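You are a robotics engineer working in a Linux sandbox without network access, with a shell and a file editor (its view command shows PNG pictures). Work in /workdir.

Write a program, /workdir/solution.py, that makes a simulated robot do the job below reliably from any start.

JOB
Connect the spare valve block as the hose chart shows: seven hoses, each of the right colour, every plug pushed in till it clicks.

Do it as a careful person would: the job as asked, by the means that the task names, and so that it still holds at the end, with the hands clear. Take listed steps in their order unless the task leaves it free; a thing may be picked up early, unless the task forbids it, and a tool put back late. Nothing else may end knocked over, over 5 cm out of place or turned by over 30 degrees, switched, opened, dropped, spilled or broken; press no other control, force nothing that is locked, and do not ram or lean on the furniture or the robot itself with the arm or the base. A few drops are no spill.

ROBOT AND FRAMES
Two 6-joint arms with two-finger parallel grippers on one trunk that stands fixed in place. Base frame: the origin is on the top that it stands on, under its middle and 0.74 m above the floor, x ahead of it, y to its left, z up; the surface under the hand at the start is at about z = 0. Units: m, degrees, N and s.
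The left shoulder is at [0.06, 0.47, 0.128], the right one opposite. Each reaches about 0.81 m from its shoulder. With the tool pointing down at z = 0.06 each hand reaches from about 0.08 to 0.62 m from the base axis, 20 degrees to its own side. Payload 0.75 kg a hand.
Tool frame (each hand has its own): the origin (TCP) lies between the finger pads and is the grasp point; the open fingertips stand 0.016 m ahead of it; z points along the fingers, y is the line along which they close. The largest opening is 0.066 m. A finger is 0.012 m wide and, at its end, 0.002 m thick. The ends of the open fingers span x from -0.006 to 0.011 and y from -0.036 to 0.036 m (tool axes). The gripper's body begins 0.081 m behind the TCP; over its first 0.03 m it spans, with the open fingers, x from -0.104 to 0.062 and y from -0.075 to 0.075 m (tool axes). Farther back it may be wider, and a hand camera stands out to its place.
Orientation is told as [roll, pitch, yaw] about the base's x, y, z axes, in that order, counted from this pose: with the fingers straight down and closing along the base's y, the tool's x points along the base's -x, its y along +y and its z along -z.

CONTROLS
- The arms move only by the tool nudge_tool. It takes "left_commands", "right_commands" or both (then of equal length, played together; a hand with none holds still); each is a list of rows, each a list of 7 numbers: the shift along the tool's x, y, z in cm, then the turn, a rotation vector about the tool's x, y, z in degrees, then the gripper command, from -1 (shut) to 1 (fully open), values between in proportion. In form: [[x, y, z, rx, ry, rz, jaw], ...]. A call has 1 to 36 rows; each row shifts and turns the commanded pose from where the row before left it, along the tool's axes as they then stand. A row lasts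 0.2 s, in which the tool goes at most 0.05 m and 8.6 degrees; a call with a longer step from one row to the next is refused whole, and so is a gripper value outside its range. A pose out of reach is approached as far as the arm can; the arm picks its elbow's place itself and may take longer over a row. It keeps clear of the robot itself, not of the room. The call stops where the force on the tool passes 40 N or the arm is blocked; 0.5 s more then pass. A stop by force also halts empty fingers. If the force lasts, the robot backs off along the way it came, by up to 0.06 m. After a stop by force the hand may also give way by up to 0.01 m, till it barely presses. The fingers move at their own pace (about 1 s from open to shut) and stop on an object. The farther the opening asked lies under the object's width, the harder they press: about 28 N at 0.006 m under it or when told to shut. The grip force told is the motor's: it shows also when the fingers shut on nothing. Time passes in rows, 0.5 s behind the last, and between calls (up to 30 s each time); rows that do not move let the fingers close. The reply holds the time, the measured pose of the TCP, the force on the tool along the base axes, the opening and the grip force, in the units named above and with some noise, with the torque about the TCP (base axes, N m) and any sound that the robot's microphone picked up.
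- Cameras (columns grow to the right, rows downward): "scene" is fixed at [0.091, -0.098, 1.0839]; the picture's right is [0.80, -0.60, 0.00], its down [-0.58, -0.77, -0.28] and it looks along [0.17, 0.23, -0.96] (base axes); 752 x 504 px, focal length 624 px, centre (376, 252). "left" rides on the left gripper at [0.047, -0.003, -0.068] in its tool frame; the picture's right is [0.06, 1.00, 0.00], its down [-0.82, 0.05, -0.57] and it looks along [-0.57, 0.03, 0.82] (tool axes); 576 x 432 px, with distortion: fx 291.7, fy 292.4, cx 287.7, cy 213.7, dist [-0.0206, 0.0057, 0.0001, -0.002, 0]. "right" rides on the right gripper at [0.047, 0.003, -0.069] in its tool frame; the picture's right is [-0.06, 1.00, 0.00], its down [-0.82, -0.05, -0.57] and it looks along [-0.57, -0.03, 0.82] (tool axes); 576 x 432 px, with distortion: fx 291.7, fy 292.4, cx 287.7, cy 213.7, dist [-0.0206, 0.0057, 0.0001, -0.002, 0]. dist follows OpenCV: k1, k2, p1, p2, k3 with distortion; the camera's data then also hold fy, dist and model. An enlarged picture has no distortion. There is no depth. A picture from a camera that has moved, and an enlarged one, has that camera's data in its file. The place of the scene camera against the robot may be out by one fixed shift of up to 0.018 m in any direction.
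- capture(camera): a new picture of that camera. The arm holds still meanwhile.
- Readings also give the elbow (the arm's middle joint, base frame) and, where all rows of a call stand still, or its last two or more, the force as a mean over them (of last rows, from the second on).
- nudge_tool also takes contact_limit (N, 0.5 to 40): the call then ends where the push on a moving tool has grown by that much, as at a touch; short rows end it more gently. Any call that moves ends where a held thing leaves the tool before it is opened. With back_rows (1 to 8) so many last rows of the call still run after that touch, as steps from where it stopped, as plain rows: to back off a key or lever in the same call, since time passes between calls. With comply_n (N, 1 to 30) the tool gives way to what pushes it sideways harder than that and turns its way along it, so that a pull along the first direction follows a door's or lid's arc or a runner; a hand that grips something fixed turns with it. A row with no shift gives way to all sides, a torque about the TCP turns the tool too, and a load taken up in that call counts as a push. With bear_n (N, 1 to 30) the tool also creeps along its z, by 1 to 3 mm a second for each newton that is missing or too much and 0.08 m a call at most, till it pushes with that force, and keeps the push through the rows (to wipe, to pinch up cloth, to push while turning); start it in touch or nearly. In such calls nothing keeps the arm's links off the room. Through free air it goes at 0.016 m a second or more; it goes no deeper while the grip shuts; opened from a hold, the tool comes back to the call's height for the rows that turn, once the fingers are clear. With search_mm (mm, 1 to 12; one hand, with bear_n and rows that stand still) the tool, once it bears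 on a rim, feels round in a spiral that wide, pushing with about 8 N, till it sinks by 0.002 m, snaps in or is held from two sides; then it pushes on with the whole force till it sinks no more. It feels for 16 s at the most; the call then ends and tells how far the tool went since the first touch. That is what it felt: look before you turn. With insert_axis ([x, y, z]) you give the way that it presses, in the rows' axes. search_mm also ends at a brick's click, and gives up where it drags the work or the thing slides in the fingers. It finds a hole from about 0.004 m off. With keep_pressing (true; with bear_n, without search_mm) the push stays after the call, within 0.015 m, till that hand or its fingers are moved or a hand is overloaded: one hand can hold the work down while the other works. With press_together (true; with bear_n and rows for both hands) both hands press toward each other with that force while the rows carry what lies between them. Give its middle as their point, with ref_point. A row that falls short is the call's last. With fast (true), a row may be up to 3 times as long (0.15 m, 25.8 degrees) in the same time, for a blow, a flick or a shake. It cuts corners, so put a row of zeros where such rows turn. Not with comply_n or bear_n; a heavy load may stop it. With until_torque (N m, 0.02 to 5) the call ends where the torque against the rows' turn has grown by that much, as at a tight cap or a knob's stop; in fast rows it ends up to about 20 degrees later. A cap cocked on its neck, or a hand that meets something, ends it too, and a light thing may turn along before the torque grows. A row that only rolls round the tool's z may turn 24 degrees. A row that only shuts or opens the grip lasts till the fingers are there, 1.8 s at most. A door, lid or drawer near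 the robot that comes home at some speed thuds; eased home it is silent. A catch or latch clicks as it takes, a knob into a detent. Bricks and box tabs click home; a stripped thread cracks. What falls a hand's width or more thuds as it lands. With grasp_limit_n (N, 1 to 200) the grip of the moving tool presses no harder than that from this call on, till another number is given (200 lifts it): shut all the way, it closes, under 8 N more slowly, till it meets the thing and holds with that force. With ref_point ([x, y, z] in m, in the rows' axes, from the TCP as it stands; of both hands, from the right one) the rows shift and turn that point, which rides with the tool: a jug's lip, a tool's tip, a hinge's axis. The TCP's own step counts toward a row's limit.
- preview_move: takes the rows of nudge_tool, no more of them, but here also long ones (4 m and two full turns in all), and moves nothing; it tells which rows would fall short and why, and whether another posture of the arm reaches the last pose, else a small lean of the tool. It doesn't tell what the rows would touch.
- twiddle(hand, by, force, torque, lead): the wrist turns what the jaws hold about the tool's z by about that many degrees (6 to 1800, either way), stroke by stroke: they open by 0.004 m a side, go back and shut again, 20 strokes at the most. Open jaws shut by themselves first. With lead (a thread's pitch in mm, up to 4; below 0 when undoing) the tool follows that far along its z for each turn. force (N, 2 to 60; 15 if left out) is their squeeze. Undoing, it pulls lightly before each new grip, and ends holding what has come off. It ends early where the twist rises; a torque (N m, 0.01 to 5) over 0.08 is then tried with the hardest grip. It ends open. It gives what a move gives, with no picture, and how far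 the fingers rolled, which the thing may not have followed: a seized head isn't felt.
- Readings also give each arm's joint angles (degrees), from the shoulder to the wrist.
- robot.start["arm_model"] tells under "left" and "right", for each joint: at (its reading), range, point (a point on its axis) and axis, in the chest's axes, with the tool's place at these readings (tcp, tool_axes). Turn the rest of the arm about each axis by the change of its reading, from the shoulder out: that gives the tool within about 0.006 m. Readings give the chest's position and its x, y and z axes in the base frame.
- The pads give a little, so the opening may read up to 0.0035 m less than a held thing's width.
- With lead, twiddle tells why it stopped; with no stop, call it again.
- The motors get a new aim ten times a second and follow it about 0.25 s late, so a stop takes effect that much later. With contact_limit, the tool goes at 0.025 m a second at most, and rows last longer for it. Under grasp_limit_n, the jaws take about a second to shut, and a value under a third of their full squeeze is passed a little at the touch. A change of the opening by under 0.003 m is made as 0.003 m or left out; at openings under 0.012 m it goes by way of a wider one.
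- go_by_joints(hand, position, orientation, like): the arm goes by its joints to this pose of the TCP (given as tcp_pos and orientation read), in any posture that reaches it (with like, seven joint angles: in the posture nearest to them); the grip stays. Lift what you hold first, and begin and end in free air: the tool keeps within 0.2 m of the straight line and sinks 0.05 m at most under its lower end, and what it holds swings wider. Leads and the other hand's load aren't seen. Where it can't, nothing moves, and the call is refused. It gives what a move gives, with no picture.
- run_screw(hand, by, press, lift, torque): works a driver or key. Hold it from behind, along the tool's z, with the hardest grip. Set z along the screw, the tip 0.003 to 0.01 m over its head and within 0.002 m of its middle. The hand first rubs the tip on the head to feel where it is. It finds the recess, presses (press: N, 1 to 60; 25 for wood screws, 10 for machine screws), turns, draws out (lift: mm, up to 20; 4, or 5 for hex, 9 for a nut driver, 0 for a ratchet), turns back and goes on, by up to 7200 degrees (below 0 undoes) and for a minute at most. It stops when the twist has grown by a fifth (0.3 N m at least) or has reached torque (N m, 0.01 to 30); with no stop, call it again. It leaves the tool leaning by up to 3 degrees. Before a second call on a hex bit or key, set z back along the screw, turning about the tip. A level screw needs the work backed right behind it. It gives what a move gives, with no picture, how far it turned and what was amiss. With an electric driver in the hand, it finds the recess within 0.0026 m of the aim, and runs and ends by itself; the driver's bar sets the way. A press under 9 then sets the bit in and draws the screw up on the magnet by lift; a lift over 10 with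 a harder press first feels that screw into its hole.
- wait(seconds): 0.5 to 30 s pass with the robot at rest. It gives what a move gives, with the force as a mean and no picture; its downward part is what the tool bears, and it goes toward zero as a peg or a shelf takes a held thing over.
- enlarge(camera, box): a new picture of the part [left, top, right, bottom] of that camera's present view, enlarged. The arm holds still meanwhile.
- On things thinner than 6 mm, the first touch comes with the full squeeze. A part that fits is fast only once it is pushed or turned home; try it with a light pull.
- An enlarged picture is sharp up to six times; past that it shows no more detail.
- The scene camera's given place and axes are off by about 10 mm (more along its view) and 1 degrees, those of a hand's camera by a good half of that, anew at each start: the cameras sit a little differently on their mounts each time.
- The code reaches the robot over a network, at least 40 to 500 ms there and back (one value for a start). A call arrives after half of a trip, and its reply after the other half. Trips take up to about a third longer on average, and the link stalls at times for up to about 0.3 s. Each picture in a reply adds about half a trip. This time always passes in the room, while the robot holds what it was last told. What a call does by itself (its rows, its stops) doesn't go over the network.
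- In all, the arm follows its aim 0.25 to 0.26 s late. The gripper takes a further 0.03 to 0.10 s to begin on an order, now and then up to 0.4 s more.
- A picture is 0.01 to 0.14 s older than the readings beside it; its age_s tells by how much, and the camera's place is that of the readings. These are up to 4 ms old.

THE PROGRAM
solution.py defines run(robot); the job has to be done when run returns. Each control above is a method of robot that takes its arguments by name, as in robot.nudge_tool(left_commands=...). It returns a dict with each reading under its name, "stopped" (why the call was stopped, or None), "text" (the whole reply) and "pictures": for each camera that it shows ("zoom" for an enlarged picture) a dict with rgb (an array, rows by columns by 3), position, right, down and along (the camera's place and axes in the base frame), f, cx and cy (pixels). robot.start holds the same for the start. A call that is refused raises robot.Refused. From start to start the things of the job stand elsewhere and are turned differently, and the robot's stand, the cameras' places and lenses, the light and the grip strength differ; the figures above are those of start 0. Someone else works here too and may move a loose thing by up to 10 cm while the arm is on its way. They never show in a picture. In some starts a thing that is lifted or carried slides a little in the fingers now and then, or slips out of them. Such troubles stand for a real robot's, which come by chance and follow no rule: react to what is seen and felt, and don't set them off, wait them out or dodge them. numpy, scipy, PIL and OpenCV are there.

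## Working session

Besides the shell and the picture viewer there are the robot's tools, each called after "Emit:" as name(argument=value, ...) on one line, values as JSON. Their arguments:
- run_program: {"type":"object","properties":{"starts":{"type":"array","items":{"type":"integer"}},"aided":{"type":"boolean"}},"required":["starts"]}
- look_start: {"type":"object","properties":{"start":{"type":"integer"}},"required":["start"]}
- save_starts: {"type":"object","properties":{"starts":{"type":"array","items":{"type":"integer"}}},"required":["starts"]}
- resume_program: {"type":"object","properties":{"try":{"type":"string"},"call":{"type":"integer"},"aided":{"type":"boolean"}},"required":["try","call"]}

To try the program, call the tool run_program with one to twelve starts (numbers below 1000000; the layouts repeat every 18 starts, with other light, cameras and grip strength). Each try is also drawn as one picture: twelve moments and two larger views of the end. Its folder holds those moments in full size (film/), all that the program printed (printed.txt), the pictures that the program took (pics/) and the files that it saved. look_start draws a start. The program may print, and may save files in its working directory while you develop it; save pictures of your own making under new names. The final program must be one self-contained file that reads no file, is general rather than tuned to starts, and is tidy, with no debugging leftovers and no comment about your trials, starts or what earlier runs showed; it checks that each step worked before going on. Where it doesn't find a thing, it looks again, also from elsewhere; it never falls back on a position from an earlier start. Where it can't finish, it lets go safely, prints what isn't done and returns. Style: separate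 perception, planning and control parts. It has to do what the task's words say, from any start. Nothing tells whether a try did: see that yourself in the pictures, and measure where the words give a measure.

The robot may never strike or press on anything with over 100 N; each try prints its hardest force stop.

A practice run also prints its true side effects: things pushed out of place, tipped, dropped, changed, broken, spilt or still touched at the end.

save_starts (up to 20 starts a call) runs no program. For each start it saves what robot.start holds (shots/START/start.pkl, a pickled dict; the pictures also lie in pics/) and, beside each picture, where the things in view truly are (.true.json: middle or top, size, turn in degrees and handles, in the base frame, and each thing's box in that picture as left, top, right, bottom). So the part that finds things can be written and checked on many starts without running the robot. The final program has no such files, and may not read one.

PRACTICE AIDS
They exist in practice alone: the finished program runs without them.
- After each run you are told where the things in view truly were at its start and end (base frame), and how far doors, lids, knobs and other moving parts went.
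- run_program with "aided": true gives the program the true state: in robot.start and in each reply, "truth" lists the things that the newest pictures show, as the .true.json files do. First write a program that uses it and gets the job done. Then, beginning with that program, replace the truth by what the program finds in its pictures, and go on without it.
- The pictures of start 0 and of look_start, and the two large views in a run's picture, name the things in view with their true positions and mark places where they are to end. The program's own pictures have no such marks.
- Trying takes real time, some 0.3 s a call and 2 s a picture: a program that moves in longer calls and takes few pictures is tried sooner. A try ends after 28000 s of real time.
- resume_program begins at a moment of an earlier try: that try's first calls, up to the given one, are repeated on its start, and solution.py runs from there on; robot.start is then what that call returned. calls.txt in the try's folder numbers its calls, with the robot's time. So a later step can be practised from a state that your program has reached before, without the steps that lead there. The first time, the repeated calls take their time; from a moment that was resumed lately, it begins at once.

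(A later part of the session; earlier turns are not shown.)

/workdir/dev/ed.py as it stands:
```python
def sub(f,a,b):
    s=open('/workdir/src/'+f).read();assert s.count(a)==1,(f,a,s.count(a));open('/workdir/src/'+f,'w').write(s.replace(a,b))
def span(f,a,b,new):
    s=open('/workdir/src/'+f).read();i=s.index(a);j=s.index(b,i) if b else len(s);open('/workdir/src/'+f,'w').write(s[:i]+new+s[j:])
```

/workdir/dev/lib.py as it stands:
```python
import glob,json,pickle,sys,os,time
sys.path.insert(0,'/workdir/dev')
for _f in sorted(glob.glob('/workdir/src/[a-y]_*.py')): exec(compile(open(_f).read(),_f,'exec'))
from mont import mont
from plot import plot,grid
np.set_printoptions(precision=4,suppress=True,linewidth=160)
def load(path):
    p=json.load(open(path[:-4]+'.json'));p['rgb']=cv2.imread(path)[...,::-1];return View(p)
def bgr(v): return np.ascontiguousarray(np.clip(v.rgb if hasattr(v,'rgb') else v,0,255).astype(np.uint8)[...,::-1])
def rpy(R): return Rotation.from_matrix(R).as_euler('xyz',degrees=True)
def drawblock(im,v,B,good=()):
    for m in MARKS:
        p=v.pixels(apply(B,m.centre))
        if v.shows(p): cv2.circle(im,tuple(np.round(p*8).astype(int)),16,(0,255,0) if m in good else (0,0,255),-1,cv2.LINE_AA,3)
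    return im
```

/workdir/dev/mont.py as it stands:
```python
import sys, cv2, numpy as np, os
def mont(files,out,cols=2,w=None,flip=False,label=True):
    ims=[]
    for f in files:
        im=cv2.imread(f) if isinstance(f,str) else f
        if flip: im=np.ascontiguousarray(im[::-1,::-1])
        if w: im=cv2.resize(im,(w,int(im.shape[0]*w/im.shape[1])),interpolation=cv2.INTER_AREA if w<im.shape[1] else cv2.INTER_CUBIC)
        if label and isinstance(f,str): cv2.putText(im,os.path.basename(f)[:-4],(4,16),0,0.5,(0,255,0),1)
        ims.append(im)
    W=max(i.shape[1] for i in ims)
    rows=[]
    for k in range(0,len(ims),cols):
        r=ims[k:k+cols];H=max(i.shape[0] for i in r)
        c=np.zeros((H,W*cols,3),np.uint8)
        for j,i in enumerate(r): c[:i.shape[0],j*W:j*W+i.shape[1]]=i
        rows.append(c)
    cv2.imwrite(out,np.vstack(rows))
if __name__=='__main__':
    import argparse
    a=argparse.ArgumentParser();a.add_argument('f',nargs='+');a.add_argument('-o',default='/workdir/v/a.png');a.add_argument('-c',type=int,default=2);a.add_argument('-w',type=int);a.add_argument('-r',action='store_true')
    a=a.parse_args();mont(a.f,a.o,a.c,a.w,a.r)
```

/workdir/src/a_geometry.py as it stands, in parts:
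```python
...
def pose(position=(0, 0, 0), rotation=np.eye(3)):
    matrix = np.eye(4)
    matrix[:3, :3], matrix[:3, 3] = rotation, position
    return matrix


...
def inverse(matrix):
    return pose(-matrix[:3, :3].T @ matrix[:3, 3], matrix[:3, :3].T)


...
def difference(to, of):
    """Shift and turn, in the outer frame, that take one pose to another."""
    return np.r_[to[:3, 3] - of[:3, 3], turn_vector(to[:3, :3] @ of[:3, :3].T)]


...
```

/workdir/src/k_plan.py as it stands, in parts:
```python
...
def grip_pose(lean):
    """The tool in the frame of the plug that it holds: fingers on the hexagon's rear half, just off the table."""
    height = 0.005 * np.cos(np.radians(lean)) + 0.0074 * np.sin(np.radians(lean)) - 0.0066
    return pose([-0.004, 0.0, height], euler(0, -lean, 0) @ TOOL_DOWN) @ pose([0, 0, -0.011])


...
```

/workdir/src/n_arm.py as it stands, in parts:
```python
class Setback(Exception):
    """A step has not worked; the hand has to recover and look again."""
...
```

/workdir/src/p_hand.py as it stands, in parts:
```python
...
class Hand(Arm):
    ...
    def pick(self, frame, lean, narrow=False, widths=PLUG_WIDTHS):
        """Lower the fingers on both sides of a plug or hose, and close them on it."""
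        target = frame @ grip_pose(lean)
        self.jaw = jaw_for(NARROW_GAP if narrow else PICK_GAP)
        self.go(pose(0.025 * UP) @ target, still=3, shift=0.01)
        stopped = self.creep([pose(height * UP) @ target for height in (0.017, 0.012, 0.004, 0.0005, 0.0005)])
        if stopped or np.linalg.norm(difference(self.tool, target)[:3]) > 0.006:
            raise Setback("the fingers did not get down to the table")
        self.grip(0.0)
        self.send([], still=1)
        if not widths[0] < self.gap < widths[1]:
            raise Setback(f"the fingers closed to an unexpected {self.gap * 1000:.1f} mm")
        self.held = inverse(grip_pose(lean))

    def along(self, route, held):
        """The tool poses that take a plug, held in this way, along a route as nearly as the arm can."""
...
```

View /workdir/v/a.png

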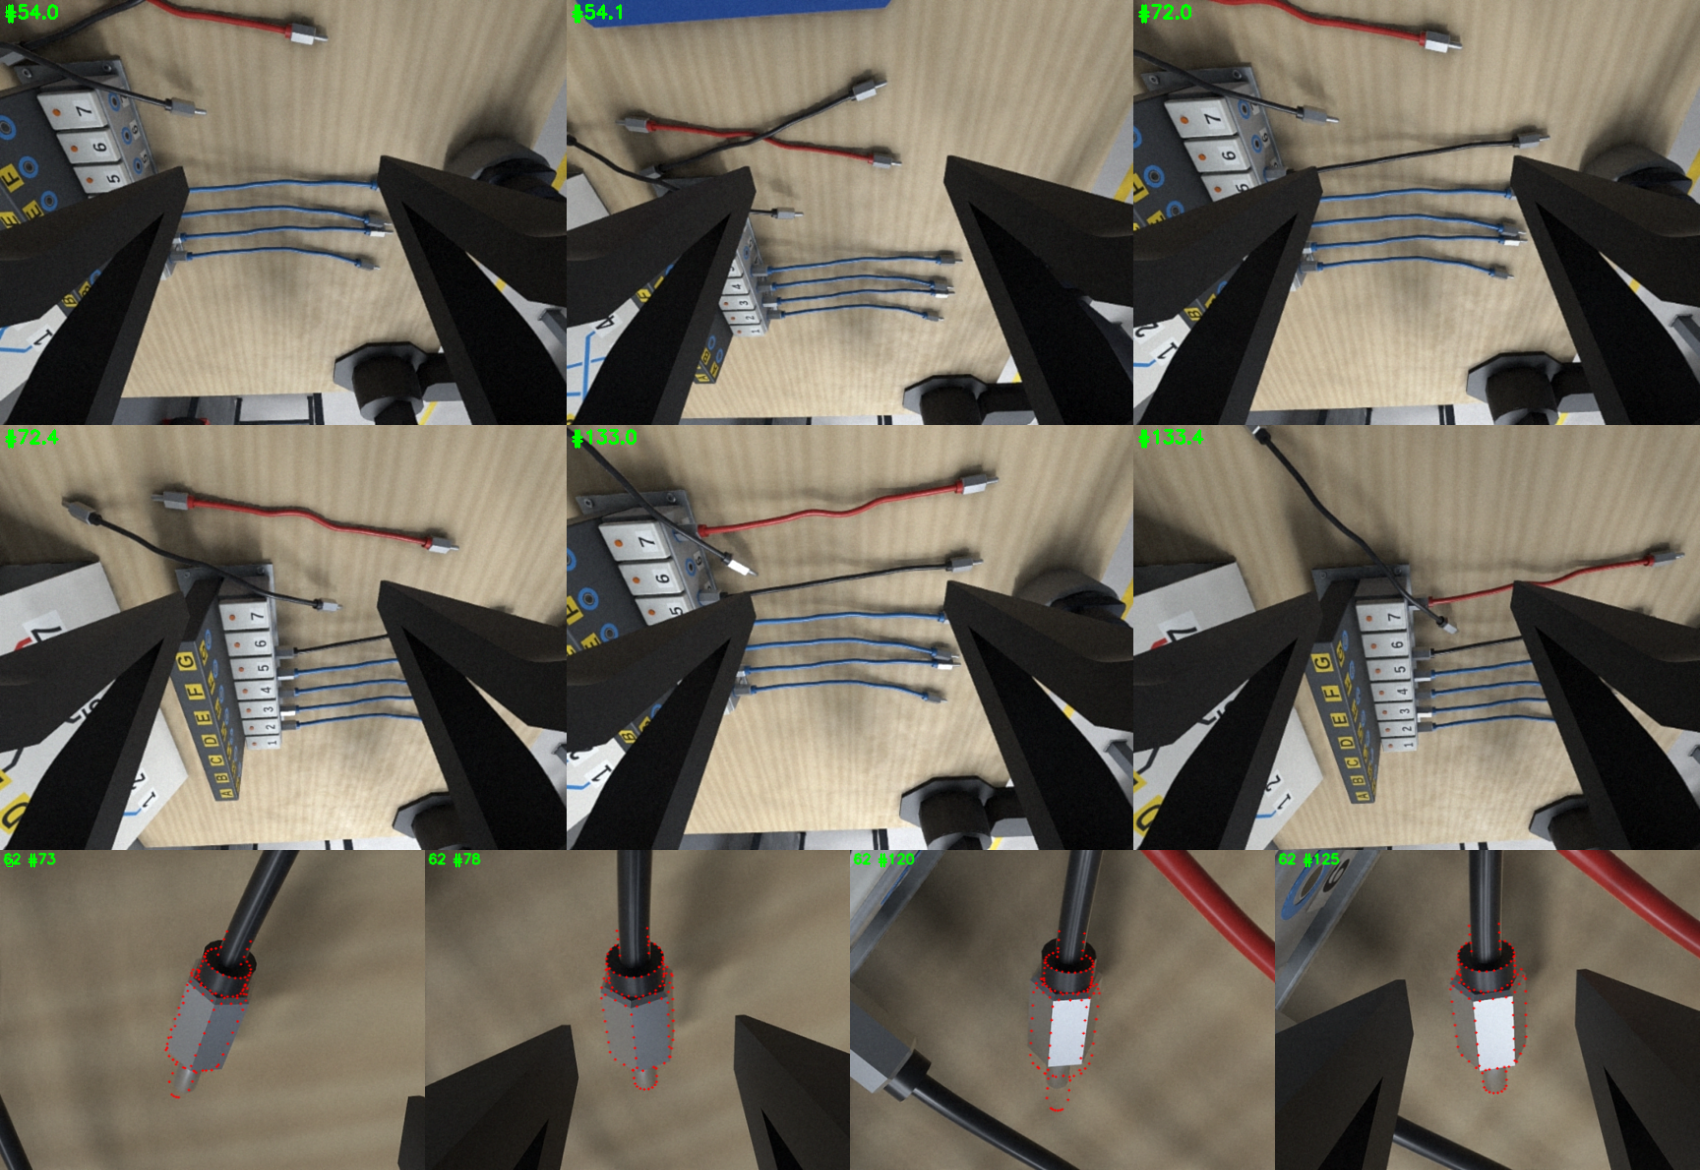

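```bash
cd /workdir; grep -n "class Log" -A32 dev/kin.py; cat src/m_kin.py | sed -n 1,83p
```

```text
30:class Log:
31-    def __init__(s,robot):
32-        s._r=robot;s.log=[('start',{},s.strip(robot.start))];s.start=robot.start;s.Refused=robot.Refused
33-    @staticmethod
34-    def strip(o):
35-        o=dict(o);o['pictures']={c:{k:v for k,v in p.items() if k!='rgb'} for c,p in o.get('pictures',{}).items()};return o
36-    def __getattr__(s,n):
37-        def f(**k):
38-            o=getattr(s._r,n)(**k);s.log.append((n,k,s.strip(o)));return o
39-        return f
40-    def save(s): pickle.dump(s.log,open('log.pkl','wb'))
# ----------------------------------------------------------------------------
# Control: one arm
# ----------------------------------------------------------------------------

MOVING_JOINTS = [0, 1, 3, 4, 5, 6]
ELBOW, WRIST = 2, 5
JOINT_STIFFNESS = np.array([200.0, 250.0, 300.0, 100.0, 250.0, 10.0])
FULL_GAP = 0.066
ROW_SHIFT, ROW_TURN, CALL_ROWS = 0.048, 8.4, 36
WRIST_SHORTFALL = np.radians(40.0)
EASY_REACH = 0.575


def jaw_for(gap):
    return float(np.clip(2 * gap / FULL_GAP - 1, -1, 1))


def finger_corners(gap, side):
    """A convex body that encloses one finger, in the tool's frame."""
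    tip = box_corners((-0.003, 0.0085), (-0.001, 0.003), [0.017])
    root = box_corners((-0.025, 0.025), (-0.001, 0.04), [-0.06])
    return (np.vstack([tip, root]) + [0, gap / 2, 0]) * [1, side, 1]


class Chain:
    """Forward and inverse kinematics from the robot's own arm model."""

    def __init__(self, start, side):
        model = start["arm_model"][side]
        chest = pose(start["chest position"], Rotation.from_matrix(np.transpose(start["chest axes"])).as_matrix())
        self.rest = np.radians(model["at"])[MOVING_JOINTS]
        self.limits = np.radians(model["range"])[MOVING_JOINTS]
        self.points = apply(chest, model["point"])[MOVING_JOINTS]
        self.axes = np.array([unit(chest[:3, :3] @ model["axis"][j]) for j in MOVING_JOINTS])
        self.cross = np.array([np.cross(np.eye(3), axis) for axis in self.axes])
        self.tool = chest @ pose(model["tcp"], Rotation.from_matrix(np.transpose(model["tool_axes"])).as_matrix())

    def frames(self, joints):
        frames = [np.eye(4)]
        for angle, cross, point in zip(joints - self.rest, self.cross, self.points):
            rotation = np.eye(3) + np.sin(angle) * cross + (1 - np.cos(angle)) * cross @ cross
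            frames.append(frames[-1] @ pose(point - rotation @ point, rotation))
        return np.array(frames[1:])

    def forward(self, joints):
        return self.frames(joints)[-1] @ self.tool

    def jacobian(self, joints):
        frames = self.frames(joints)
        axes = np.einsum("nij,nj->ni", frames[:, :3, :3], self.axes)
        points = np.einsum("nij,nj->ni", frames[:, :3, :3], self.points) + frames[:, :3, 3]
        return np.vstack([np.cross(axes, (frames[-1] @ self.tool)[:3, 3] - points).T, axes.T])

    def inverse(self, target, joints):
        """The joint angles nearest to the given ones that reach the pose, or None."""
        for _ in range(40):
            error = difference(target, self.forward(joints))
            if np.abs(error).max() < 1e-5:
                return joints
            jacobian = self.jacobian(joints)
            step = np.linalg.solve(jacobian.T @ jacobian + 1e-5 * np.eye(6), jacobian.T @ error)
            joints = joints + step * min(1.0, 0.4 / np.abs(step).max())
        return None

    def within_reach(self, tool):
        """This pose, drawn level toward the shoulder if the arm would be nearly straight in it."""
        out = apply(tool @ inverse(self.tool), self.points[4]) - self.points[1]
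        excess = np.linalg.norm(out[:2]) - np.sqrt(max(EASY_REACH ** 2 - out[2] ** 2, 0.0))
        return pose(-max(excess, 0.0) * unit(out * [1, 1, 0])) @ tool

    def margin(self, joints):
        """How far, in degrees, the nearest joint is from its limit."""
        return np.degrees(np.minimum(joints - self.limits[:, 0], self.limits[:, 1] - joints).min())


def between(start, end, shift, degrees):
    """Evenly spaced poses after the start up to the end, in steps no longer than those given."""
    six = difference(end, start)
    count = np.ceil(max(np.linalg.norm(six[:3]) / shift, np.degrees(np.linalg.norm(six[3:])) / degrees, 1))
    return [pose(start[:3, 3] + six[:3] * t, turn(six[3:] * t) @ start[:3, :3])
            for t in np.arange(1, count + 1) / count]
```

```bash
cd /workdir; cat > dev/jl.py <<'E'
from lib import *
run,side,lo,hi=sys.argv[1],sys.argv[2],int(sys.argv[3]),int(sys.argv[4])
L=pickle.load(open(f'/workdir/runs/{run}/log.pkl','rb'))
for n in range(lo,hi+1):
    c,k,o=L[n]
    if c in('capture','enlarge'): print(n,c);continue
    rows=k.get(side+'_commands',[])
    print(n,c[:5],len(rows),'shift',np.round(np.sum(rows,0)[:6],1) if rows else '', 'pos',np.round(np.array(o[side+'_tcp_pos'])*1000,1),'q',np.delete(o[side+'_joint angles'],2),'F',o[side+'_force'],'gap',round(o[side+'_finger_gap']*1000,1),(o['stopped'] or '')[:60])
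E
python dev/jl.py 046_start62 right 463 475;python dev/jl.py 046_start62 right 658 670; python - <<'E'
import pickle
print(pickle.load(open('/workdir/runs/046_start62/log.pkl','rb'))[0][2]['arm_model']['right']['range'])
E
```

```text
463 capture
464 enlarge
465 nudge 5 shift [-0.4  1.4  2.6  1.2  4.3 16.7] pos [ 347.4 -113.9   74.6] q [  52.5   25.2   84.3   -3.4   72.6 -101.5] F [12.4, 15.4, -0.2] gap 27.0 
466 enlarge
467 nudge 4 shift [-0.2 -0.1  2.   0.1 -0.6  0.2] pos [ 346.1 -111.7   66.9] q [  52.5   25.2   85.9   -2.8   69.8 -101.1] F [5.6, 7.4, 3.3] gap 22.0 
468 nudge 2 shift [ 0.2  0.1  2.2 -1.5  0.  -0.1] pos [ 348.5 -111.5   51.2] q [  52.4   27.    86.1   -3.2   68.4 -101. ] F [0.6, 1.8, 6.1] gap 22.0 
469 nudge 2 shift [-0.1 -0.1 -0.6  1.2  0.3 -0.4] pos [ 348.4 -112.2   47.9] q [  52.4   27.    86.8   -3.3   67.5 -101.1] F [6.8, 8.0, 1.8] gap 22.0 
470 nudge 2 shift [-0.1 -0.1  0.3  0.6  0.1  0.2] pos [ 347.8 -112.1   43.8] q [  52.5   27.    87.7   -3.3   66.2 -101. ] F [8.0, 8.9, 2.3] gap 22.0 
471 nudge 2 shift [-0.2  0.2  2.  -2.  -0.4 -0.1] pos [ 345.7 -114.4   33.2] q [  52.5   27.9   88.4   -3.4   65.4 -100.8] F [2.3, 2.1, 5.7] gap 22.0 
472 nudge 2 shift [ 0.3 -0.3 -1.5  1.6  0.   0.2] pos [ 345.3 -114.2   34.1] q [  52.4   27.9   88.2   -2.8   65.8 -101.3] F [-5.4, -6.5, -6.7] gap 22.0 
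473 go_by 0 shift  pos [ 345.1 -114.7   32.7] q [  52.4   28.1   88.2   -2.9   65.8 -101.2] F [0.1, 0.0, 4.6] gap 22.0 
474 nudge 1 shift [0. 0. 0. 0. 0. 0.] pos [ 345.5 -114.6   32.2] q [  52.4   28.1   88.3   -3.    65.6 -101.2] F [3.7, 4.1, 0.4] gap 25.9 
475 nudge 5 shift [ 0.4  0.1 -7.9  1.1  0.4 -0.1] pos [ 343.6 -116.4   88.1] q [  52.5   24.8   82.4   -3.    76.7 -101.4] F [0.0, -0.1, -8.7] gap 25.9 
658 capture
659 enlarge
660 nudge 4 shift [-0.4  0.8  4.6 -0.2 13.6  5.5] pos [365.9 -88.7  72. ] q [ 56.4  34.3  70.5 -12.7  81.6 -69.6] F [1.7, 2.1, 5.7] gap 27.0 
661 enlarge
662 nudge 5 shift [-0.5 -0.1  1.9 -0.1  0.5  0.4] pos [364.3 -88.   51.2] q [ 56.7  35.7  72.2 -13.1  79.1 -68.5] F [2.9, 1.4, 6.3] gap 27.0 
663 nudge 2 shift [ 0.1 -0.2 -0.7  1.6 -0.5  0.4] pos [363.6 -88.   47.5] q [ 56.8  35.7  72.9 -13.2  78.1 -68.1] F [6.9, 10.3, 1.2] gap 27.0 
664 nudge 2 shift [-0.1 -0.3 -0.2  1.  -0.3  0.2] pos [365.3 -84.8  47.1] q [ 56.8  35.7  72.9 -13.4  77.1 -67.6] F [5.4, 9.1, 0.5] gap 27.0 
665 nudge 2 shift [-0.5  0.6  2.8 -2.4  0.8 -0.7] pos [363.6 -85.5  31.3] q [ 57.   37.4  73.2 -13.4  76.4 -67.4] F [-2.5, -7.3, 2.3] gap 27.0 
666 nudge 2 shift [ 0.4 -0.2 -0.8  1.2 -0.5  0.6] pos [363.3 -85.8  29.7] q [ 57.   37.4  73.5 -13.4  76.1 -67.4] F [6.5, 10.4, 1.1] gap 27.0 
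667 nudge 2 shift [ 0.2 -0.2 -0.8  1.1 -0.4  0.4] pos [363.7 -87.3  27.2] q [ 56.8  37.3  74.1 -13.3  75.4 -67.2] F [12.2, 18.3, -3.1] gap 27.0 
668 go_by 0 shift  pos [363.5 -87.6  25.5] q [ 56.8  37.5  74.2 -13.3  75.3 -67.2] F [0.0, -0.2, 4.1] gap 27.0 
669 nudge 1 shift [0. 0. 0. 0. 0. 0.] pos [363.3 -87.9  24.7] q [ 56.8  37.6  74.2 -13.3  75.3 -67.2] F [0.1, -0.5, 3.5] gap 27.0 
670 nudge 5 shift [ 1.8  0.1 -7.8  0.8 -0.7  0.3] pos [362.2 -90.3  79.7] q [ 56.6  34.8  68.2 -12.6  85.6 -69.9] F [-1.7, -0.9, -8.0] gap 27.0 
[[-175.0, 175.0], [-104.0, 70.0], [0.0, 0.0], [2.0, 178.0], [-175.0, 175.0], [-105.0, 126.0], [-175.0, 175.0]]
```

```bash
cd /workdir/dev; python - <<'E'
from ed import *
sub('p_hand.py','''        if stopped or np.linalg.norm(difference(self.tool, target)[:3]) > 0.006:
            raise Setback("the fingers did not get down to the table")
''','''        error = difference(self.tool, target)[:3]
        sag = np.clip(error[2] + 0.002, -0.008, 0.0) * UP
        if stopped or np.linalg.norm(error - sag) > 0.006:
            raise Setback("the fingers did not get down to their place")
''')
sub('p_hand.py','''        self.held = inverse(grip_pose(lean))

    def along''','''        self.held = inverse(pose(sag) @ target) @ frame

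    def along''')
E
cd ../runs; awk '/== 4 /{c++} c<3' 046_start52/detail.txt | sed -n '/crowding/,$p' | cut -c1-120 | grep -v ring | head -120
```

```text
  crowding 0.02
   #7 call 33 fit q 0.41 [-0.8  0.4  0.7] [-0.9  1.8  0.9]
   creep err [-0.4  1.3 -0.7] [ 0.4  0.1 -0.1] F [ 4.  -4.5 -3.1]
   #8 call 46 fit q 0.37 [ 0.3 -0.7  0.2] [ 2.4 -1.6 -1.2]
   tip [-19.2   0.9  -2.1] collar [-60.5   1.5  -3. ] clicked False
   creep err [-0.5  0.8 -1.7] [ 0.4  0.1 -0.1] F [-11.9  20.7  -1.4]
   press 1.2 [-12.4   1.5  -0.5] [-10.  18.  -0.] 14.6  
   press 1.2 [-11.6  -1.7   2.8] [-4.  7.  3.] 14.6  
   press 1.2 [-11.4  -2.5   2.2] [ 0. -6.  5.] 14.6  
   press 1.2 [-9.2 -0.1 -0.7] [-11.  14.   1.] 14.6  
   press 1.2 [-8.5 -0.1 -0.7] [-4. -1.  5.] 14.6  
   press 1.2 [-8.1  0.1 -0.7] [-13.  12.  -0.] 14.6  
   press 1.2 [-7.8  0.  -0.6] [-16.  20.  -1.] 14.6  
   press 1.2 [-7.1  0.1 -0.6] [-20.  21.  -1.] 14.6  
   press 1.2 [-5.4  0.2 -0.6] [-17.  18.  -2.] 14.6  
   #9 call 62 fit q 0.39 [0.1 0.2 0.3] [ 4.  -0.9  0.2]
   tip [ 7.6  0.  -0.6] collar [-33.7  -0.2  -1.1] clicked False
   #10 call 65 fit q 0.37 [-0.3  0.2 -0.6] [ 5.1 -1.1  0.4]
   tip [ 6.6 -0.  -0.1] collar [-34.8  -0.3  -0.9] clicked False
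   creep err [-2.5  3.4 -8.2] [0.9 0.6 0.2] F [-1.   1.  -8.3]
   creep err [-1.7  0.5 -5.6] [ 0.7  0.4 -0. ] F [-11.4  22.    2.3]
   press 3.5 [-34.4   0.1  -0.2] [-15.  24.   3.] 6.7  
   press 3.5 [-34.3  -0.3  -0.2] [-6. -6. 12.] 7.3  
   press 3.5 [-34.3  -0.3  -0.2] [-10.   1.   8.] 7.0  
   press 3.5 [-34.2  -0.2  -0.2] [-16.   7.   6.] 6.7  
   press 3.5 [-34.1  -0.2  -0.2] [-12.  -9.  10.] 7.0  
   press 3.5 [-34.1  -0.2  -0.2] [-18.  -2.   9.] 7.0  
   press 3.5 [-34.1  -0.1  -0.1] [-24.   7.   5.] 7.0  
   stop: stopped in row 2 (left hand): the force on the tool passed its limit at 40 N (the readings are from after the 
   press 3.5 [-34.   -0.8   0.7] [ 1. -2.  1.] 6.5  STOP
   #11 call 81 fit q 0.35 [-0.4 -0.8 -0.9] [ 7.5 -2.4  1.7]
   tip [6.  0.2 0.2] collar [-35.3  -1.1  -1.5] clicked False
   creep err [-0.3  3.1 -7.4] [ 1.   0.5 -0.1] F [-1.1  2.2 -9.2]
   creep err [-1.5 -0.6 -0.3] [-0.   0.1 -0. ] F [-4.8  6.3 -7.6]
   press 3.5 [-34.5  -1.8  -0.1] [  1. -12.  -3.] 7.3  
   press 3.5 [-34.4  -1.7   0.3] [-3. -7. -5.] 7.3  
   press 3.5 [-33.7  -1.2   0.4] [ -1. -20.  -0.] 7.3  
   press 3.5 [-32.9  -0.6   0.5] [ -8. -11.  -2.] 7.3  
   press 3.5 [-32.1   1.3   0.8] [-10. -13.  -0.] 7.3  
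   press 3.5 [-31.9   1.4   0.8] [-13.  -8.  -2.] 7.3  
   press 3.5 [-31.3   0.8   0.7] [-16.  -7.  -3.] 7.6  
   press 3.5 [-31.1   1.4   0.8] [-25.   7.  -6.] 7.6  
   stop: stopped in row 2 (left hand): the force on the tool passed its limit at 40 N (the readings are from after the 
   press 26.0 [-30.1   0.5   1. ] [ 4. -9.  1.] 7.3  STOP
   #12 call 98 fit q 0.38 [4.6 0.5 0.4] [10.9  0.2 -1.2]
   tip [11.  -0.1 -0. ] collar [-30.4   0.8   0.1] clicked False
   creep err [-3.5  2.3 -7.9] [0.8 0.9 0. ] F [-1.6  1.1 -8.2]
   creep err [-2.2  1.7 -8.9] [1.  0.4 0.1] F [-9.9 18.7  0.3]
   press 3.5 [-29.6   2.3   0.1] [-13.  23.  -1.] 6.5  
   press 3.5 [-29.3   1.4  -0. ] [-16.  24.  -1.] 6.7  
   press 3.5 [-29.1   1.    0.1] [-10.   6.   2.] 6.7  
   press 3.5 [-29.    1.    0.1] [-19.  23.  -1.] 6.7  
   stop: stopped in row 3 (left hand): the force on the tool passed its limit at 40 N (the readings are from after the 
   press 32.0 [-28.7  -0.5   0.2] [  5. -13.   2.] 7.3  STOP
   #13 call 111 fit q 0.39 [ 0.6 -0.4 -0.2] [ 9.6 -0.8  0.8]
   tip [11.1  0.   0.2] collar [-30.2  -0.5  -0.4] clicked False
   creep err [-2.   2.6 -8.9] [1.2 0.6 0.1] F [ 0.   1.3 -8.5]
   creep err [ -1.9   2.1 -10.7] [1.  0.6 0.1] F [-7.6 13.8  2.3]
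   press 3.5 [-29.6   1.1  -0.8] [-8. 11.  2.] 7.3  
   press 3.5 [-29.4   0.8  -0.5] [-17.  25.  -2.] 7.3  
   press 3.5 [-29.3   0.8  -0.4] [-16.  16.  -1.] 7.3  
   press 3.5 [-29.1   0.8  -0.3] [-14.   9.  -1.] 7.3  
   press 3.5 [-28.9   0.2   0.4] [-12.   3.   1.] 7.3  
   press 3.5 [-28.8   0.3   0.3] [-15.   1.   1.] 7.3  
   press 3.5 [-28.7   0.3   0.2] [-21.   9.  -0.] 7.3  
   press 3.5 [-28.6   0.3   0.2] [-25.  11.  -1.] 7.3  
   stop: stopped in row 3 (left hand): the force on the tool passed its limit at 40 N (the readings are from after the 
   press 32.0 [-28.8  -0.   -1.7] [  7. -15.   1.] 7.6  STOP
!! port 4: the plug did not click home
== 4 FAILED call 128 t 181.2
   #14 call 133 fit q 0.39 [ 4.2 -0.1  0. ] [ 9.7 -0.2  1.7]
   tip [11.1  0.3  0.2] collar [-30.3  -1.    0. ] clicked False
   creep err [ -2.7   3.4 -11.4] [1.3 0.6 0. ] F [-11.5  21.1  -0.1]
   creep err [-1.3  0.9 -2.6] [0.3 0.4 0.1] F [-3.4  5.5 -4.6]
   press 3.5 [-30.1  -1.6   0.2] [  4. -14.   1.] 7.3  
   press 3.5 [-30.   -1.4   0.2] [-5. -2. -1.] 7.3  
   press 3.5 [-29.9  -0.5   0.4] [-12.   4.  -4.] 7.0  
   press 3.5 [-29.7  -0.2   0.6] [-14.   3.  -2.] 7.3  
   press 3.5 [-29.4   0.9   0.7] [-21.  11.  -4.] 7.3 snap 
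   #15 call 146 fit q 0.37 [-1.   0.1 -0.2] [ 8.9 -0.4 -0.7]
   tip [11.9 -0.1 -0. ] collar [-29.4   0.3  -0.3] clicked True
   creep err [-1.5  2.9 -7.4] [ 0.9  0.5 -0.2] F [ 0.1 -0.3 -8.7]
   creep err [-2.   1.8 -8.9] [0.7 0.8 0.2] F [-10.7  20.2   1.5]
   press 3.5 [-28.8   1.8  -0.3] [-13.  23.  -1.] 6.2  
   press 3.5 [-29.1   1.    0.1] [-17.  25.  -2.] 6.5  
   press 3.5 [-29.    0.9   0.2] [-19.  25.  -1.] 6.5  
   press 5.0 [-28.6  -0.3  -0. ] [-25.  26.  -0.] 7.0  
   #16 call 158 fit q 0.39 [-1.3 -0.5  0. ] [9.5 0.1 2.8]
   tip [11.4  0.4  0.2] collar [-29.9  -1.5   0.3] clicked False
   creep err [-2.1  1.6 -6.5] [1.  0.5 0.1] F [-1.   2.  -8.4]
   creep err [-2.   0.3 -2.7] [ 0.1  0.3 -0.1] F [ 2.8 -6.8 -5.2]
   press 3.5 [-29.5  -0.9   0.6] [-3. -4. -6.] 6.7  
   press 3.5 [-29.3  -0.7   0.9] [ -1. -12.  -4.] 6.7  
   press 3.5 [-29.   -0.    0.9] [  1. -22.   0.] 6.7  
   press 3.5 [-28.8   1.8   0.9] [-14.   5.  -6.] 6.5  
   press 3.5 [-28.6   2.1   1.6] [-18.  10.  -7.] 6.7  
   press 3.5 [-28.4   1.7   1.8] [-10. -13.   0.] 7.0  
   press 3.5 [-28.3   1.8   2. ] [-20.   6.  -3.] 7.0  
   press 3.5 [-28.    1.5   2.4] [-30.  22.  -5.] 7.0  
   stop: stopped in row 2 (left hand): the force on the tool passed its limit at 40 N (the readings are from after the 
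   press 20.0 [-28.8   0.1   1.8] [  6. -15.   4.] 6.7  STOP
   #17 call 175 fit q 0.37 [-1.5  0.3  0.5] [10.   0.6 -0.7]
   tip [12.6 -0.1 -0.1] collar [-28.7   0.4   0.4] clicked False
!! port 4: the plug has clicked and goes no deeper, but it is not seen at its full depth
== 4 home call 178 t 239.7
  tails {} missing ['4'] free 6
  chose blue [277.3 131.2   7. ] -150 score 0.91
   #19 call 185 fit q 0.41 [-0.7  0.7 -0.7] [-0.7  2.3  2.8]
   #20 call 185 fit q 0.36 [ 0.5  0.9 -5.6] [0.1 4.2 3. ]
   #21 call 185 fit q 0.27 [ 2.7  1.4 -7.8] [ 1.2 -4.8  3.2]
   #22 call 185 fit q 0.21 [-3.8  1.4  4.2] [ 0.3 24.4  2.7]
   #23 call 185 fit q 0.20 [3.3 1.9 2.8] [10.6 -9.1  1.8]
  loose [275.3 133.    7. ] [   0.    0. -158.] flat
  crowding 0.02
   #24 call 187 fit q 0.42 [-0.9  0.4  1. ] [-0.9  1.7  3. ]
   creep err [ 0.7 -0.3 -1.8] [ 0.1 -0.   0.2] F [ 7.8 -8.2 -0.9]
   #25 call 200 fit q 0.35 [ 1.2 -0.3  1.6] [-0.2 -3.1 -0.1]
   tip [-19.7   0.6 -10.3] collar [-61.1   0.7 -12.1] clicked False
   creep err [-1.5  1.1 -2.6] [ 0.5  0.3 -0. ] F [-2.8  4.9 -7.8]
   press 1.2 [-14.   -0.7   1.5] [-3.  5. -8.] 14.6  
```

```bash
cd /workdir/runs; python - <<'E'
import re,glob
for f in sorted(glob.glob('046_start*/detail.txt')):
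    cur=[];out=[]
    for l in open(f):
        m=re.search(r'tip \[\s*(\S+)',l)
        if m and float(m[1])>-5: cur.append(m[1].rstrip('.')+('*' if 'True' in l else ''))
        if 'snap' in l or 'click' in l.replace('clicked',''): cur.append('S')
        if l.startswith('=='): out.append(l.split()[1]+':'+','.join(cur));cur=[]
    print(f[9:11],' '.join(o for o in out if not o.endswith(':')))
E
```

```text
52 4:7.6,6.6,6,11,11.1,S 4:11.1,S,11.9*,11.4,12.6 3:7.7,6.9,10.5,10.4,S,12.3*,12.7,12.7 2:1.2,0.3,7,6.2,S,13.7* 1:8.5,7.4,S,14.1* 5:7,6.3,S,13.9* 6:6.2,5.4,S,12.2*,12.7,13.2 7:-0.7,5.8,5.3,S,12.6*,13.5 E:6.6,6.9,S,12.9* F:5.9,6.5,S,13.6* G:7,6.8,S,12.7* D:7.1,7,11.4,S,13.1* C:8.6,7.6,S,13.9* B:6,6.7,10.2,S,14* A:7.2,6.9,7.8,S,14*
54 4:7.1,6.5,S,12.4*,13.3 3:0.1,7.2,6.5,9.2,S,13.1* 2:-0.2,-0.4,-1,-1.1 2:6.9,6.5,S,13.3* 1:6.7,7,S,12.9* 5:6.6,6.3,8.9,11.2,11,S,13.4* 6:6.1,5.9,S,12.5*,12.5,13.7 7:5.8,5.1,11.1,S,13.2* E:7.1,6.6,8.5,9.1,S,13.6* F:5.8,6.7,11.7,S,13.3* G:-0.9,6.1,6.6,S,13.6* D:6.7,7.4,S,13.5* C:5.7,7.1,S,13.7* B:6,6.2,S,12.6*,13.4 A:6.6,7.2,S,13.5*
55 4:6.7,7.2,8.5,10.5,S,13.2* 3:0.3,-0.3,7.1,7.6,S,13.1* 2:0.6,7,6.3,S,13.3* 1:-0.5,7.1,7.6,S,13.1* 5:7.1,6.9,S,13.1* 6:6.6,5.1,S,13.2* 7:6.4,6.8,S,12.7* E:7,7.1,S,13.9* F:6.6,7.1,S,13.6* G:8.7,7.8,S,13.1* D:6.9,7.2,8.8,10.2,S,13.7* C:5.7,6.7,11.4,S,13.6* B:6.6,6.8,8.2,S,13.5* A:5.9,7.1,S,13*
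56 4:7.1,6.2,10.1,S,13.4* 3:6.2,6.3,11.2,S,13* 2:5.6,5.1,S,13.7* 1:-0.7,-0.4,0.2,7,7.2,S,13.3* 5:8,6.7,S,13.6* 6:0.5,2.1,0.7,0.4 6:8.3,6.6,S,13.5* 7:8,6.8,S,13.8* E:8.5,7.3,S,13.3* F:8.3,6.8,9.1,S,13.9* G:7.8,6.4,11.1,S,14* D:6.6,7.3,7.9,S,12.4*,12.8 C:-0.1,5.7,6.4,S,13.2* B:7.7,7.3,S,13.8* A:6.7,6.7,8,S,13.4*
57 4:7.8,6,10.9,S,13.1* 3:0.9,1.1,7.8,6.7,S,12.5*,13.1 2:8.3,6.2,7.7,S,13.6* 1:6.8,6.5,4,7.7,S,13.3* 5:6.4,6.6,7.6,S,13.3* 6:6.5,5.8,S,13.4* 7:6.9,6.2,S,13* E:7.3,7.4,S,14.1* F:6.8,7.1,11.1,S,13.4* G:6,6.1,S,14* D:6.3,7.6,10,S,13* C:5.6,6,S,13.3* B:6,6.5,S,13.4* A:-0.2,6.4,6.5,S,13.6*
58 4:6.1,6.3,8.3,8.2,S,13.2* 3:6.6,5.8,7.6,9.5,S,13.2* 2:5.8,5.9,8.1,S,13* 1:7.6,6.5,9.4,S,12.2*,13.1 5:7.1,6.5,S,13.6* 6:7.3,6.3,S,13.3* 7:6.8,6.8,S,13.2* E:4.4,4.3,7.8,S,13.8* F:5.9,6.6,S,13* G:-0.4,6.4,6,S,13.9* D:6.4,6.2,8.9,10.1,S,13.1* C:6.3,7.3,11.4,S,13.2* B:2.9,6.1,6.9,7.9,8.9,11.2,S,13.1* A:5.1,6,S,13.4*
59 4:6.3,6.8,S,13.5* 3:0.7,1.3,-0.7,7.4,6.9,9.3,S,13.5* 2:-0.3,6.5,6.7,S,13.2* 1:7.1,6.3,S,13.5* 5:8.2,6.8,S,12.5*,13.3 6:0.1,6.4,6.1,S,13.1* 7:7.3,6.6,S,13.4* E:5.9,5.5,S,13.6* F:6.4,6.4,9,S,13.6* G:7.7,6.8,S,13.9* D:6.3,7.3,9.4,S,12.6*,13.3 C:6.2,6.7,11.1,S,14.1* B:6.9,6.8,S,12.3*,13.2 A:6.4,6.1,8.1,S,13.6*
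60 4:6.9,6.3,S,13.2* 3:7,6.1,S,12.3*,12.2,13.6 2:-0.1,6.5,6,S,13* 1:0.4,6.7,6.6,S,13.2* 5:6.8,7,9.3,S,13.4* 6:0.6,6.3,6.8,S,13.3* 7:7.7,6.8,S,13.4* E:0.8,5.9,6.7,8.8,S,13.5* F:6.2,6.4,9.6,S,13.8* G:7.4,6.9,S,12.3*,13.8 D:0.4,4.4,4.3,S,12.7*,13.2 C:6.5,6.8,9.4,10.7,S,13.3* B:6.4,6.7,9,11.4,S,13* A:6.8,7.3,S,13.4*
61 4:6.7,6.6,S,13.4* 3:6.7,6.7,S,13.2* 2:6.9,7,S,13.4* 1:6.7,6.9,S,13.4* 5:0,0.5,7,6.2,10,S,13.7* 6:6.1,5.5,S,12.9* 7:8,7,11.5,S,12.9* E:7.5,3.5,7.5,S,13.8* F:-0.3,5.9,7,8.9,10.3,S,14.1* G:6.5,7.5,10.6,S,13.6* D:6,6.7,7.8,11.4,S,13.4* C:6.6,7.1,S,13.5* B:6.9,6.7,S,13.4* A:6.5,6.5,11.4,S,12.3*,13.4
62 4:1.3,4.7,2.4,S,13.1* 3:6.7,5.8,S,13.7* 2:0.8,1.4,7.2,6.4,10.5,S,13.2* 1:7,6.4,S,13.4* 5:6.3,6.3,S,13.1* 7:1.2,7.2,7.6,S,13.3* 6:2.7,2.4,0.1,-0.2 F:6.2,7,S,13.8* G:7,6.7,S,13.8* D:7.1,7.4,12,S,12.5*,13 C:8.2,7.1,S,12.8* B:0.2,7.6,6.7,S,14.1* A:6.5,6.9,7.6,S,13.6* 6:5.9,6.6,9,S,13.2* E:5.7,6.9,8.4,S,14.2*
63 4:7.9,7.4,8.8,10.1,S,13.6* 3:5.9,5.9,8.8,10.3,S,13.5* 2:7.1,5.8,7.1,S,12.5*,13 1:6.2,5.1,S,13.6* 5:7.8,6.8,S,12.9* 6:8.1,6.2,S,13.7* 7:-0.4,0.1,0.1,6.8,6.7,S,13.1* E:6.4,7.1,10.9,S,13.8* F:-0.3,-0.7,7.1,7.3,S,13.9* G:0.2,6.5,6.2,11.5,S,13.6* D:0.7,0.3,6.1,6.6,S,13.5* C:7,7.1,S,12.7*,13.5 B:7,6.6,S,13.2* A:6.7,6.7,9.6,11.8,11.8,S,14*
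64 4:5.9,5.5,S,13.1* 3:6.6,6,11.2,S,13.6* 2:-0.5,8.2,8.2,8.5,S,13.1* 1:6.6,6.3,S,13.7* 5:6.6,6.9,S,13.3* 6:6,6,9.3,S,12.7*,13 7:6.2,6.3,S,13.2* E:6.1,6.7,S,13.8* F:5.9,6.9,S,12.9* G:6.9,6.6,S,13.8* D:6.4,6.2,S,13.3* C:6.8,6.9,S,13.5* B:6.7,6.9,9.4,9.6,S,12.3*,12.5,13.9 A:6.8,7.3,7.8,S,12.3*,13.3
```

```bash
cd /workdir/runs; for s in 54 56 62; do echo "-- $s"; grep -B75 'did not enter' 046_start$s/detail.txt | awk '/crowding/{n=0} {a[n++]=$0} END{for(i=0;i<n;i++)print a[i]}' | grep -v -E 'fit q' | awk '/press/{p=$0;c++;next} {if(c){print p" x"c;c=0};print}' | cut -c1-100; done; grep -B8 'outline was not found at' 046_start57/detail.txt | cut -c1-110
```

```text
-- 54
  crowding 0.00
   creep err [ 0.4 -0.4 -1. ] [-0.1  0.1 -0.2] F [12.2 -8.8  4.5]
   ring [1.1 0.4 0.3]
   tip [-20.7   1.6  -8.6] collar [-62.    2.1 -11.1] clicked False
   creep err [-1.8  1.4 -7.6] [ 0.8  0.7 -0. ] F [-9.3 13.   0.4]
   press 1.2 [-7.  -1.3  1.3] [-27.  -1.   3.] 12.7   x14
   ring [ 0.2 -0.3  0.1]
   tip [-0.2 -0.1 -6.6] collar [-41.1  -0.8  -0.5] clicked False
   ring [ 0.   0.1 -0. ]
   tip [-19.4   0.4  -0.1] collar [-60.8   0.1  -0.2] clicked False
   creep err [-2.   2.1 -8.1] [1.1 0.6 0.1] F [-7.7 13.   0.1]
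   press 1.2 [-12.   -2.2  -0.8] [-31.  16.  -5.] 12.7   x9
   ring [0.2 0.1 0.2]
   tip [-0.4 -1.3 -4.7] collar [-41.5  -1.5  -0.8] clicked False
   ring [ 0.2  0.1 -0.2]
   tip [-21.4   3.5 -10.8] collar [-62.7   3.2 -10. ] clicked False
   creep err [-0.1  0.9 -7.2] [0.4 0.5 0.1] F [-2.6  2.5 -3.3]
   press 1.2 [-12.3  -3.2  -0.3] [-30.   9. -12.] 12.7   x10
   ring [ 0.1 -0.1 -0.1]
   tip [-1.  -1.9 -5.5] collar [-42.2  -2.6  -2. ] clicked False
   ring [ 0.2 -0.1 -0.1]
   tip [-19.6  -0.3  -0.4] collar [-61.   -0.2  -0.1] clicked False
   creep err [-0.7 -0.5 -6.2] [0.2 0.2 0.1] F [-3.4  2.2  4. ]
   press 1.2 [-13.5  -3.   -4.6] [-29.   9.  -8.] 12.7   x10
   ring [0.2 0.1 0.1]
   tip [-1.1 -2.2 -7.6] collar [-42.4  -2.2  -6.5] clicked False
!! port 2: the plug did not enter the port
-- 56
  crowding 0.65
   creep err [ 0.6  0.8 -1.5] [ 0.3 -0.2 -0.1] F [-1.3 -1.8 -0.9]
   ring [-0.   0.1  0.3]
   tip [-20.6   0.4 -11.4] collar [-61.9  -0.2 -10.2] clicked False
   creep err [-1.2 -2.3 -8.2] [-1.   0.5 -0.1] F [-6.6 -9.5  2.4]
   press 1.2 [-8.7  2.9  1.2] [-27.   7.   2.] 14.4   x14
   ring [0.2 0.1 0.4]
   tip [ 0.5  1.6 -5.2] collar [-40.6   2.    0. ] clicked False
   ring [-0.6  0.1 -0.1]
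   tip [-18.3  -0.9  -1.6] collar [-59.6  -0.7  -1.5] clicked False
   creep err [-0.7 -1.3 -1.1] [-0.1  0.2 -0.3] F [-1.7 -1.1 -6. ]
   press 1.2 [-11.7   0.9   0.8] [-17.  -6.   6.] 14.4   x10
   ring [-0.1 -0.2  0.4]
   tip [ 2.1 -0.7 -1.2] collar [-39.3  -0.6  -1.6] clicked False
   ring [ 0.  -0.  -0.5]
   tip [-21.3  -4.1 -10.8] collar [-62.7  -3.7 -10. ] clicked False
   creep err [-2.3 -0.9 -7.9] [-0.7  0.5 -0.1] F [-2.1 -2.2 -3.2]
   press 1.2 [-11.2   2.8  -0.4] [-26.  -1.  -9.] 14.4   x10
   ring [ 0.2 -0.1  0. ]
   tip [ 0.7  1.7 -5.6] collar [-40.6   1.9  -2.5] clicked False
   ring [-0.1  0.2 -0.2]
   tip [-18.   -1.5  -0.7] collar [-59.4  -1.5  -0.5] clicked False
   creep err [-2.6 -1.9 -7.8] [-0.8  0.6 -0.2] F [-4.4 -7.   2.2]
   press 1.2 [-11.6   3.   -1.6] [-29. -13.  -7.] 14.4   x10
   ring [ 0.1 -0.1  0.2]
   tip [ 0.4  1.9 -5.2] collar [-40.9   2.   -3.7] clicked False
!! port 6: the plug did not enter the port
-- 62
  crowding 0.00
   creep err [-1.  -1.8 -5.3] [-0.6  0.6  0. ] F [-0.6 -0.7 -6.3]
   ring [-0.2  0.1  0.6]
   tip [-20.4  -3.4  -5.8] collar [-61.8  -3.8  -5.6] clicked False
   creep err [-1.4 -2.9 -6.4] [-1.   0.6 -0. ] F [-3.6 -5.4 -6.4]
   press 1.2 [-8.2 -0.  -3.6] [-30. -14.  -3.] 12.8   x14
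   ring [0.3 0.4 0.5]
   tip [ 2.7 -1.2 -1.6] collar [-38.1  -1.1  -8.1] clicked False
   ring [ 0.  -0.3 -0.6]
   tip [-21.9  -1.9 -10. ] collar [-63.2  -2.1  -9.1] clicked False
   creep err [-1.8 -2.5 -4.8] [-0.7  0.7  0.1] F [-4.5 -3.4 -7.2]
   press 1.2 [-9.   0.2 -2.2] [-25.  -4.  -0.] 12.8   x14
   ring [0.3 0.2 0.4]
   tip [ 2.4 -1.2  0.6] collar [-38.4  -0.9  -6.5] clicked False
   ring [ 1.3 -0.2 -1.2]
   tip [-23.3   4.8   8.6] collar [-64.6   5.3   8.4] clicked False
   creep err [-6.4  7.4  8.4] [ 0.7 -0.6  0.5] F [-21.1 -14.3  13.9]
   press 1.2 [-11.6   2.2   6.3] [-25.  -9.  23.] 12.8   x5
   ring [ 0.7  0.1 -1. ]
   tip [0.1 2.3 6.5] collar [-41.2   1.5   6.3] clicked False
   ring [ 0.2 -0.1  0.6]
   tip [-20.2   3.3   7.5] collar [-61.6   4.3   7.3] clicked False
   creep err [-6.2  5.8  6.5] [ 0.3 -0.5  0.4] F [-20.9 -12.4  12.7]
   press 1.2 [-12.5   1.8   4.8] [-22. -10.  24.] 12.8   x4
   ring [ 0.4  0.2 -0.8]
   tip [-0.2  1.9  5.8] collar [-41.5   1.3   5.4] clicked False
!! port 6: the plug did not enter the port
   press 1.2 [-13.   -1.   -4.5] [-4. -3. -6.] 14.5  
   press 1.2 [-12.8  -1.4  -4. ] [-9.  1. -8.] 14.5  
   press 1.2 [-12.6  -1.5  -2.4] [-14.   8.  -9.] 14.5  
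   press 1.2 [-12.5  -1.7  -1.7] [-11. -10.  -5.] 14.5  
   press 1.2 [-11.7  -1.7   0.4] [-14.  -5.  -4.] 14.5  
   press 1.2 [-11.1  -1.8   1.8] [-21.   4.  -8.] 14.5  
   press 1.2 [-5.5 -0.1  6.5] [-13.  -7.  -2.] 12.5  
   #164 call 1001 fit q 0.17 [-6.  -0.1 -0.8] [33.5 -5.6 -1.2]
!! port B: the plug's outline was not found at the port
```

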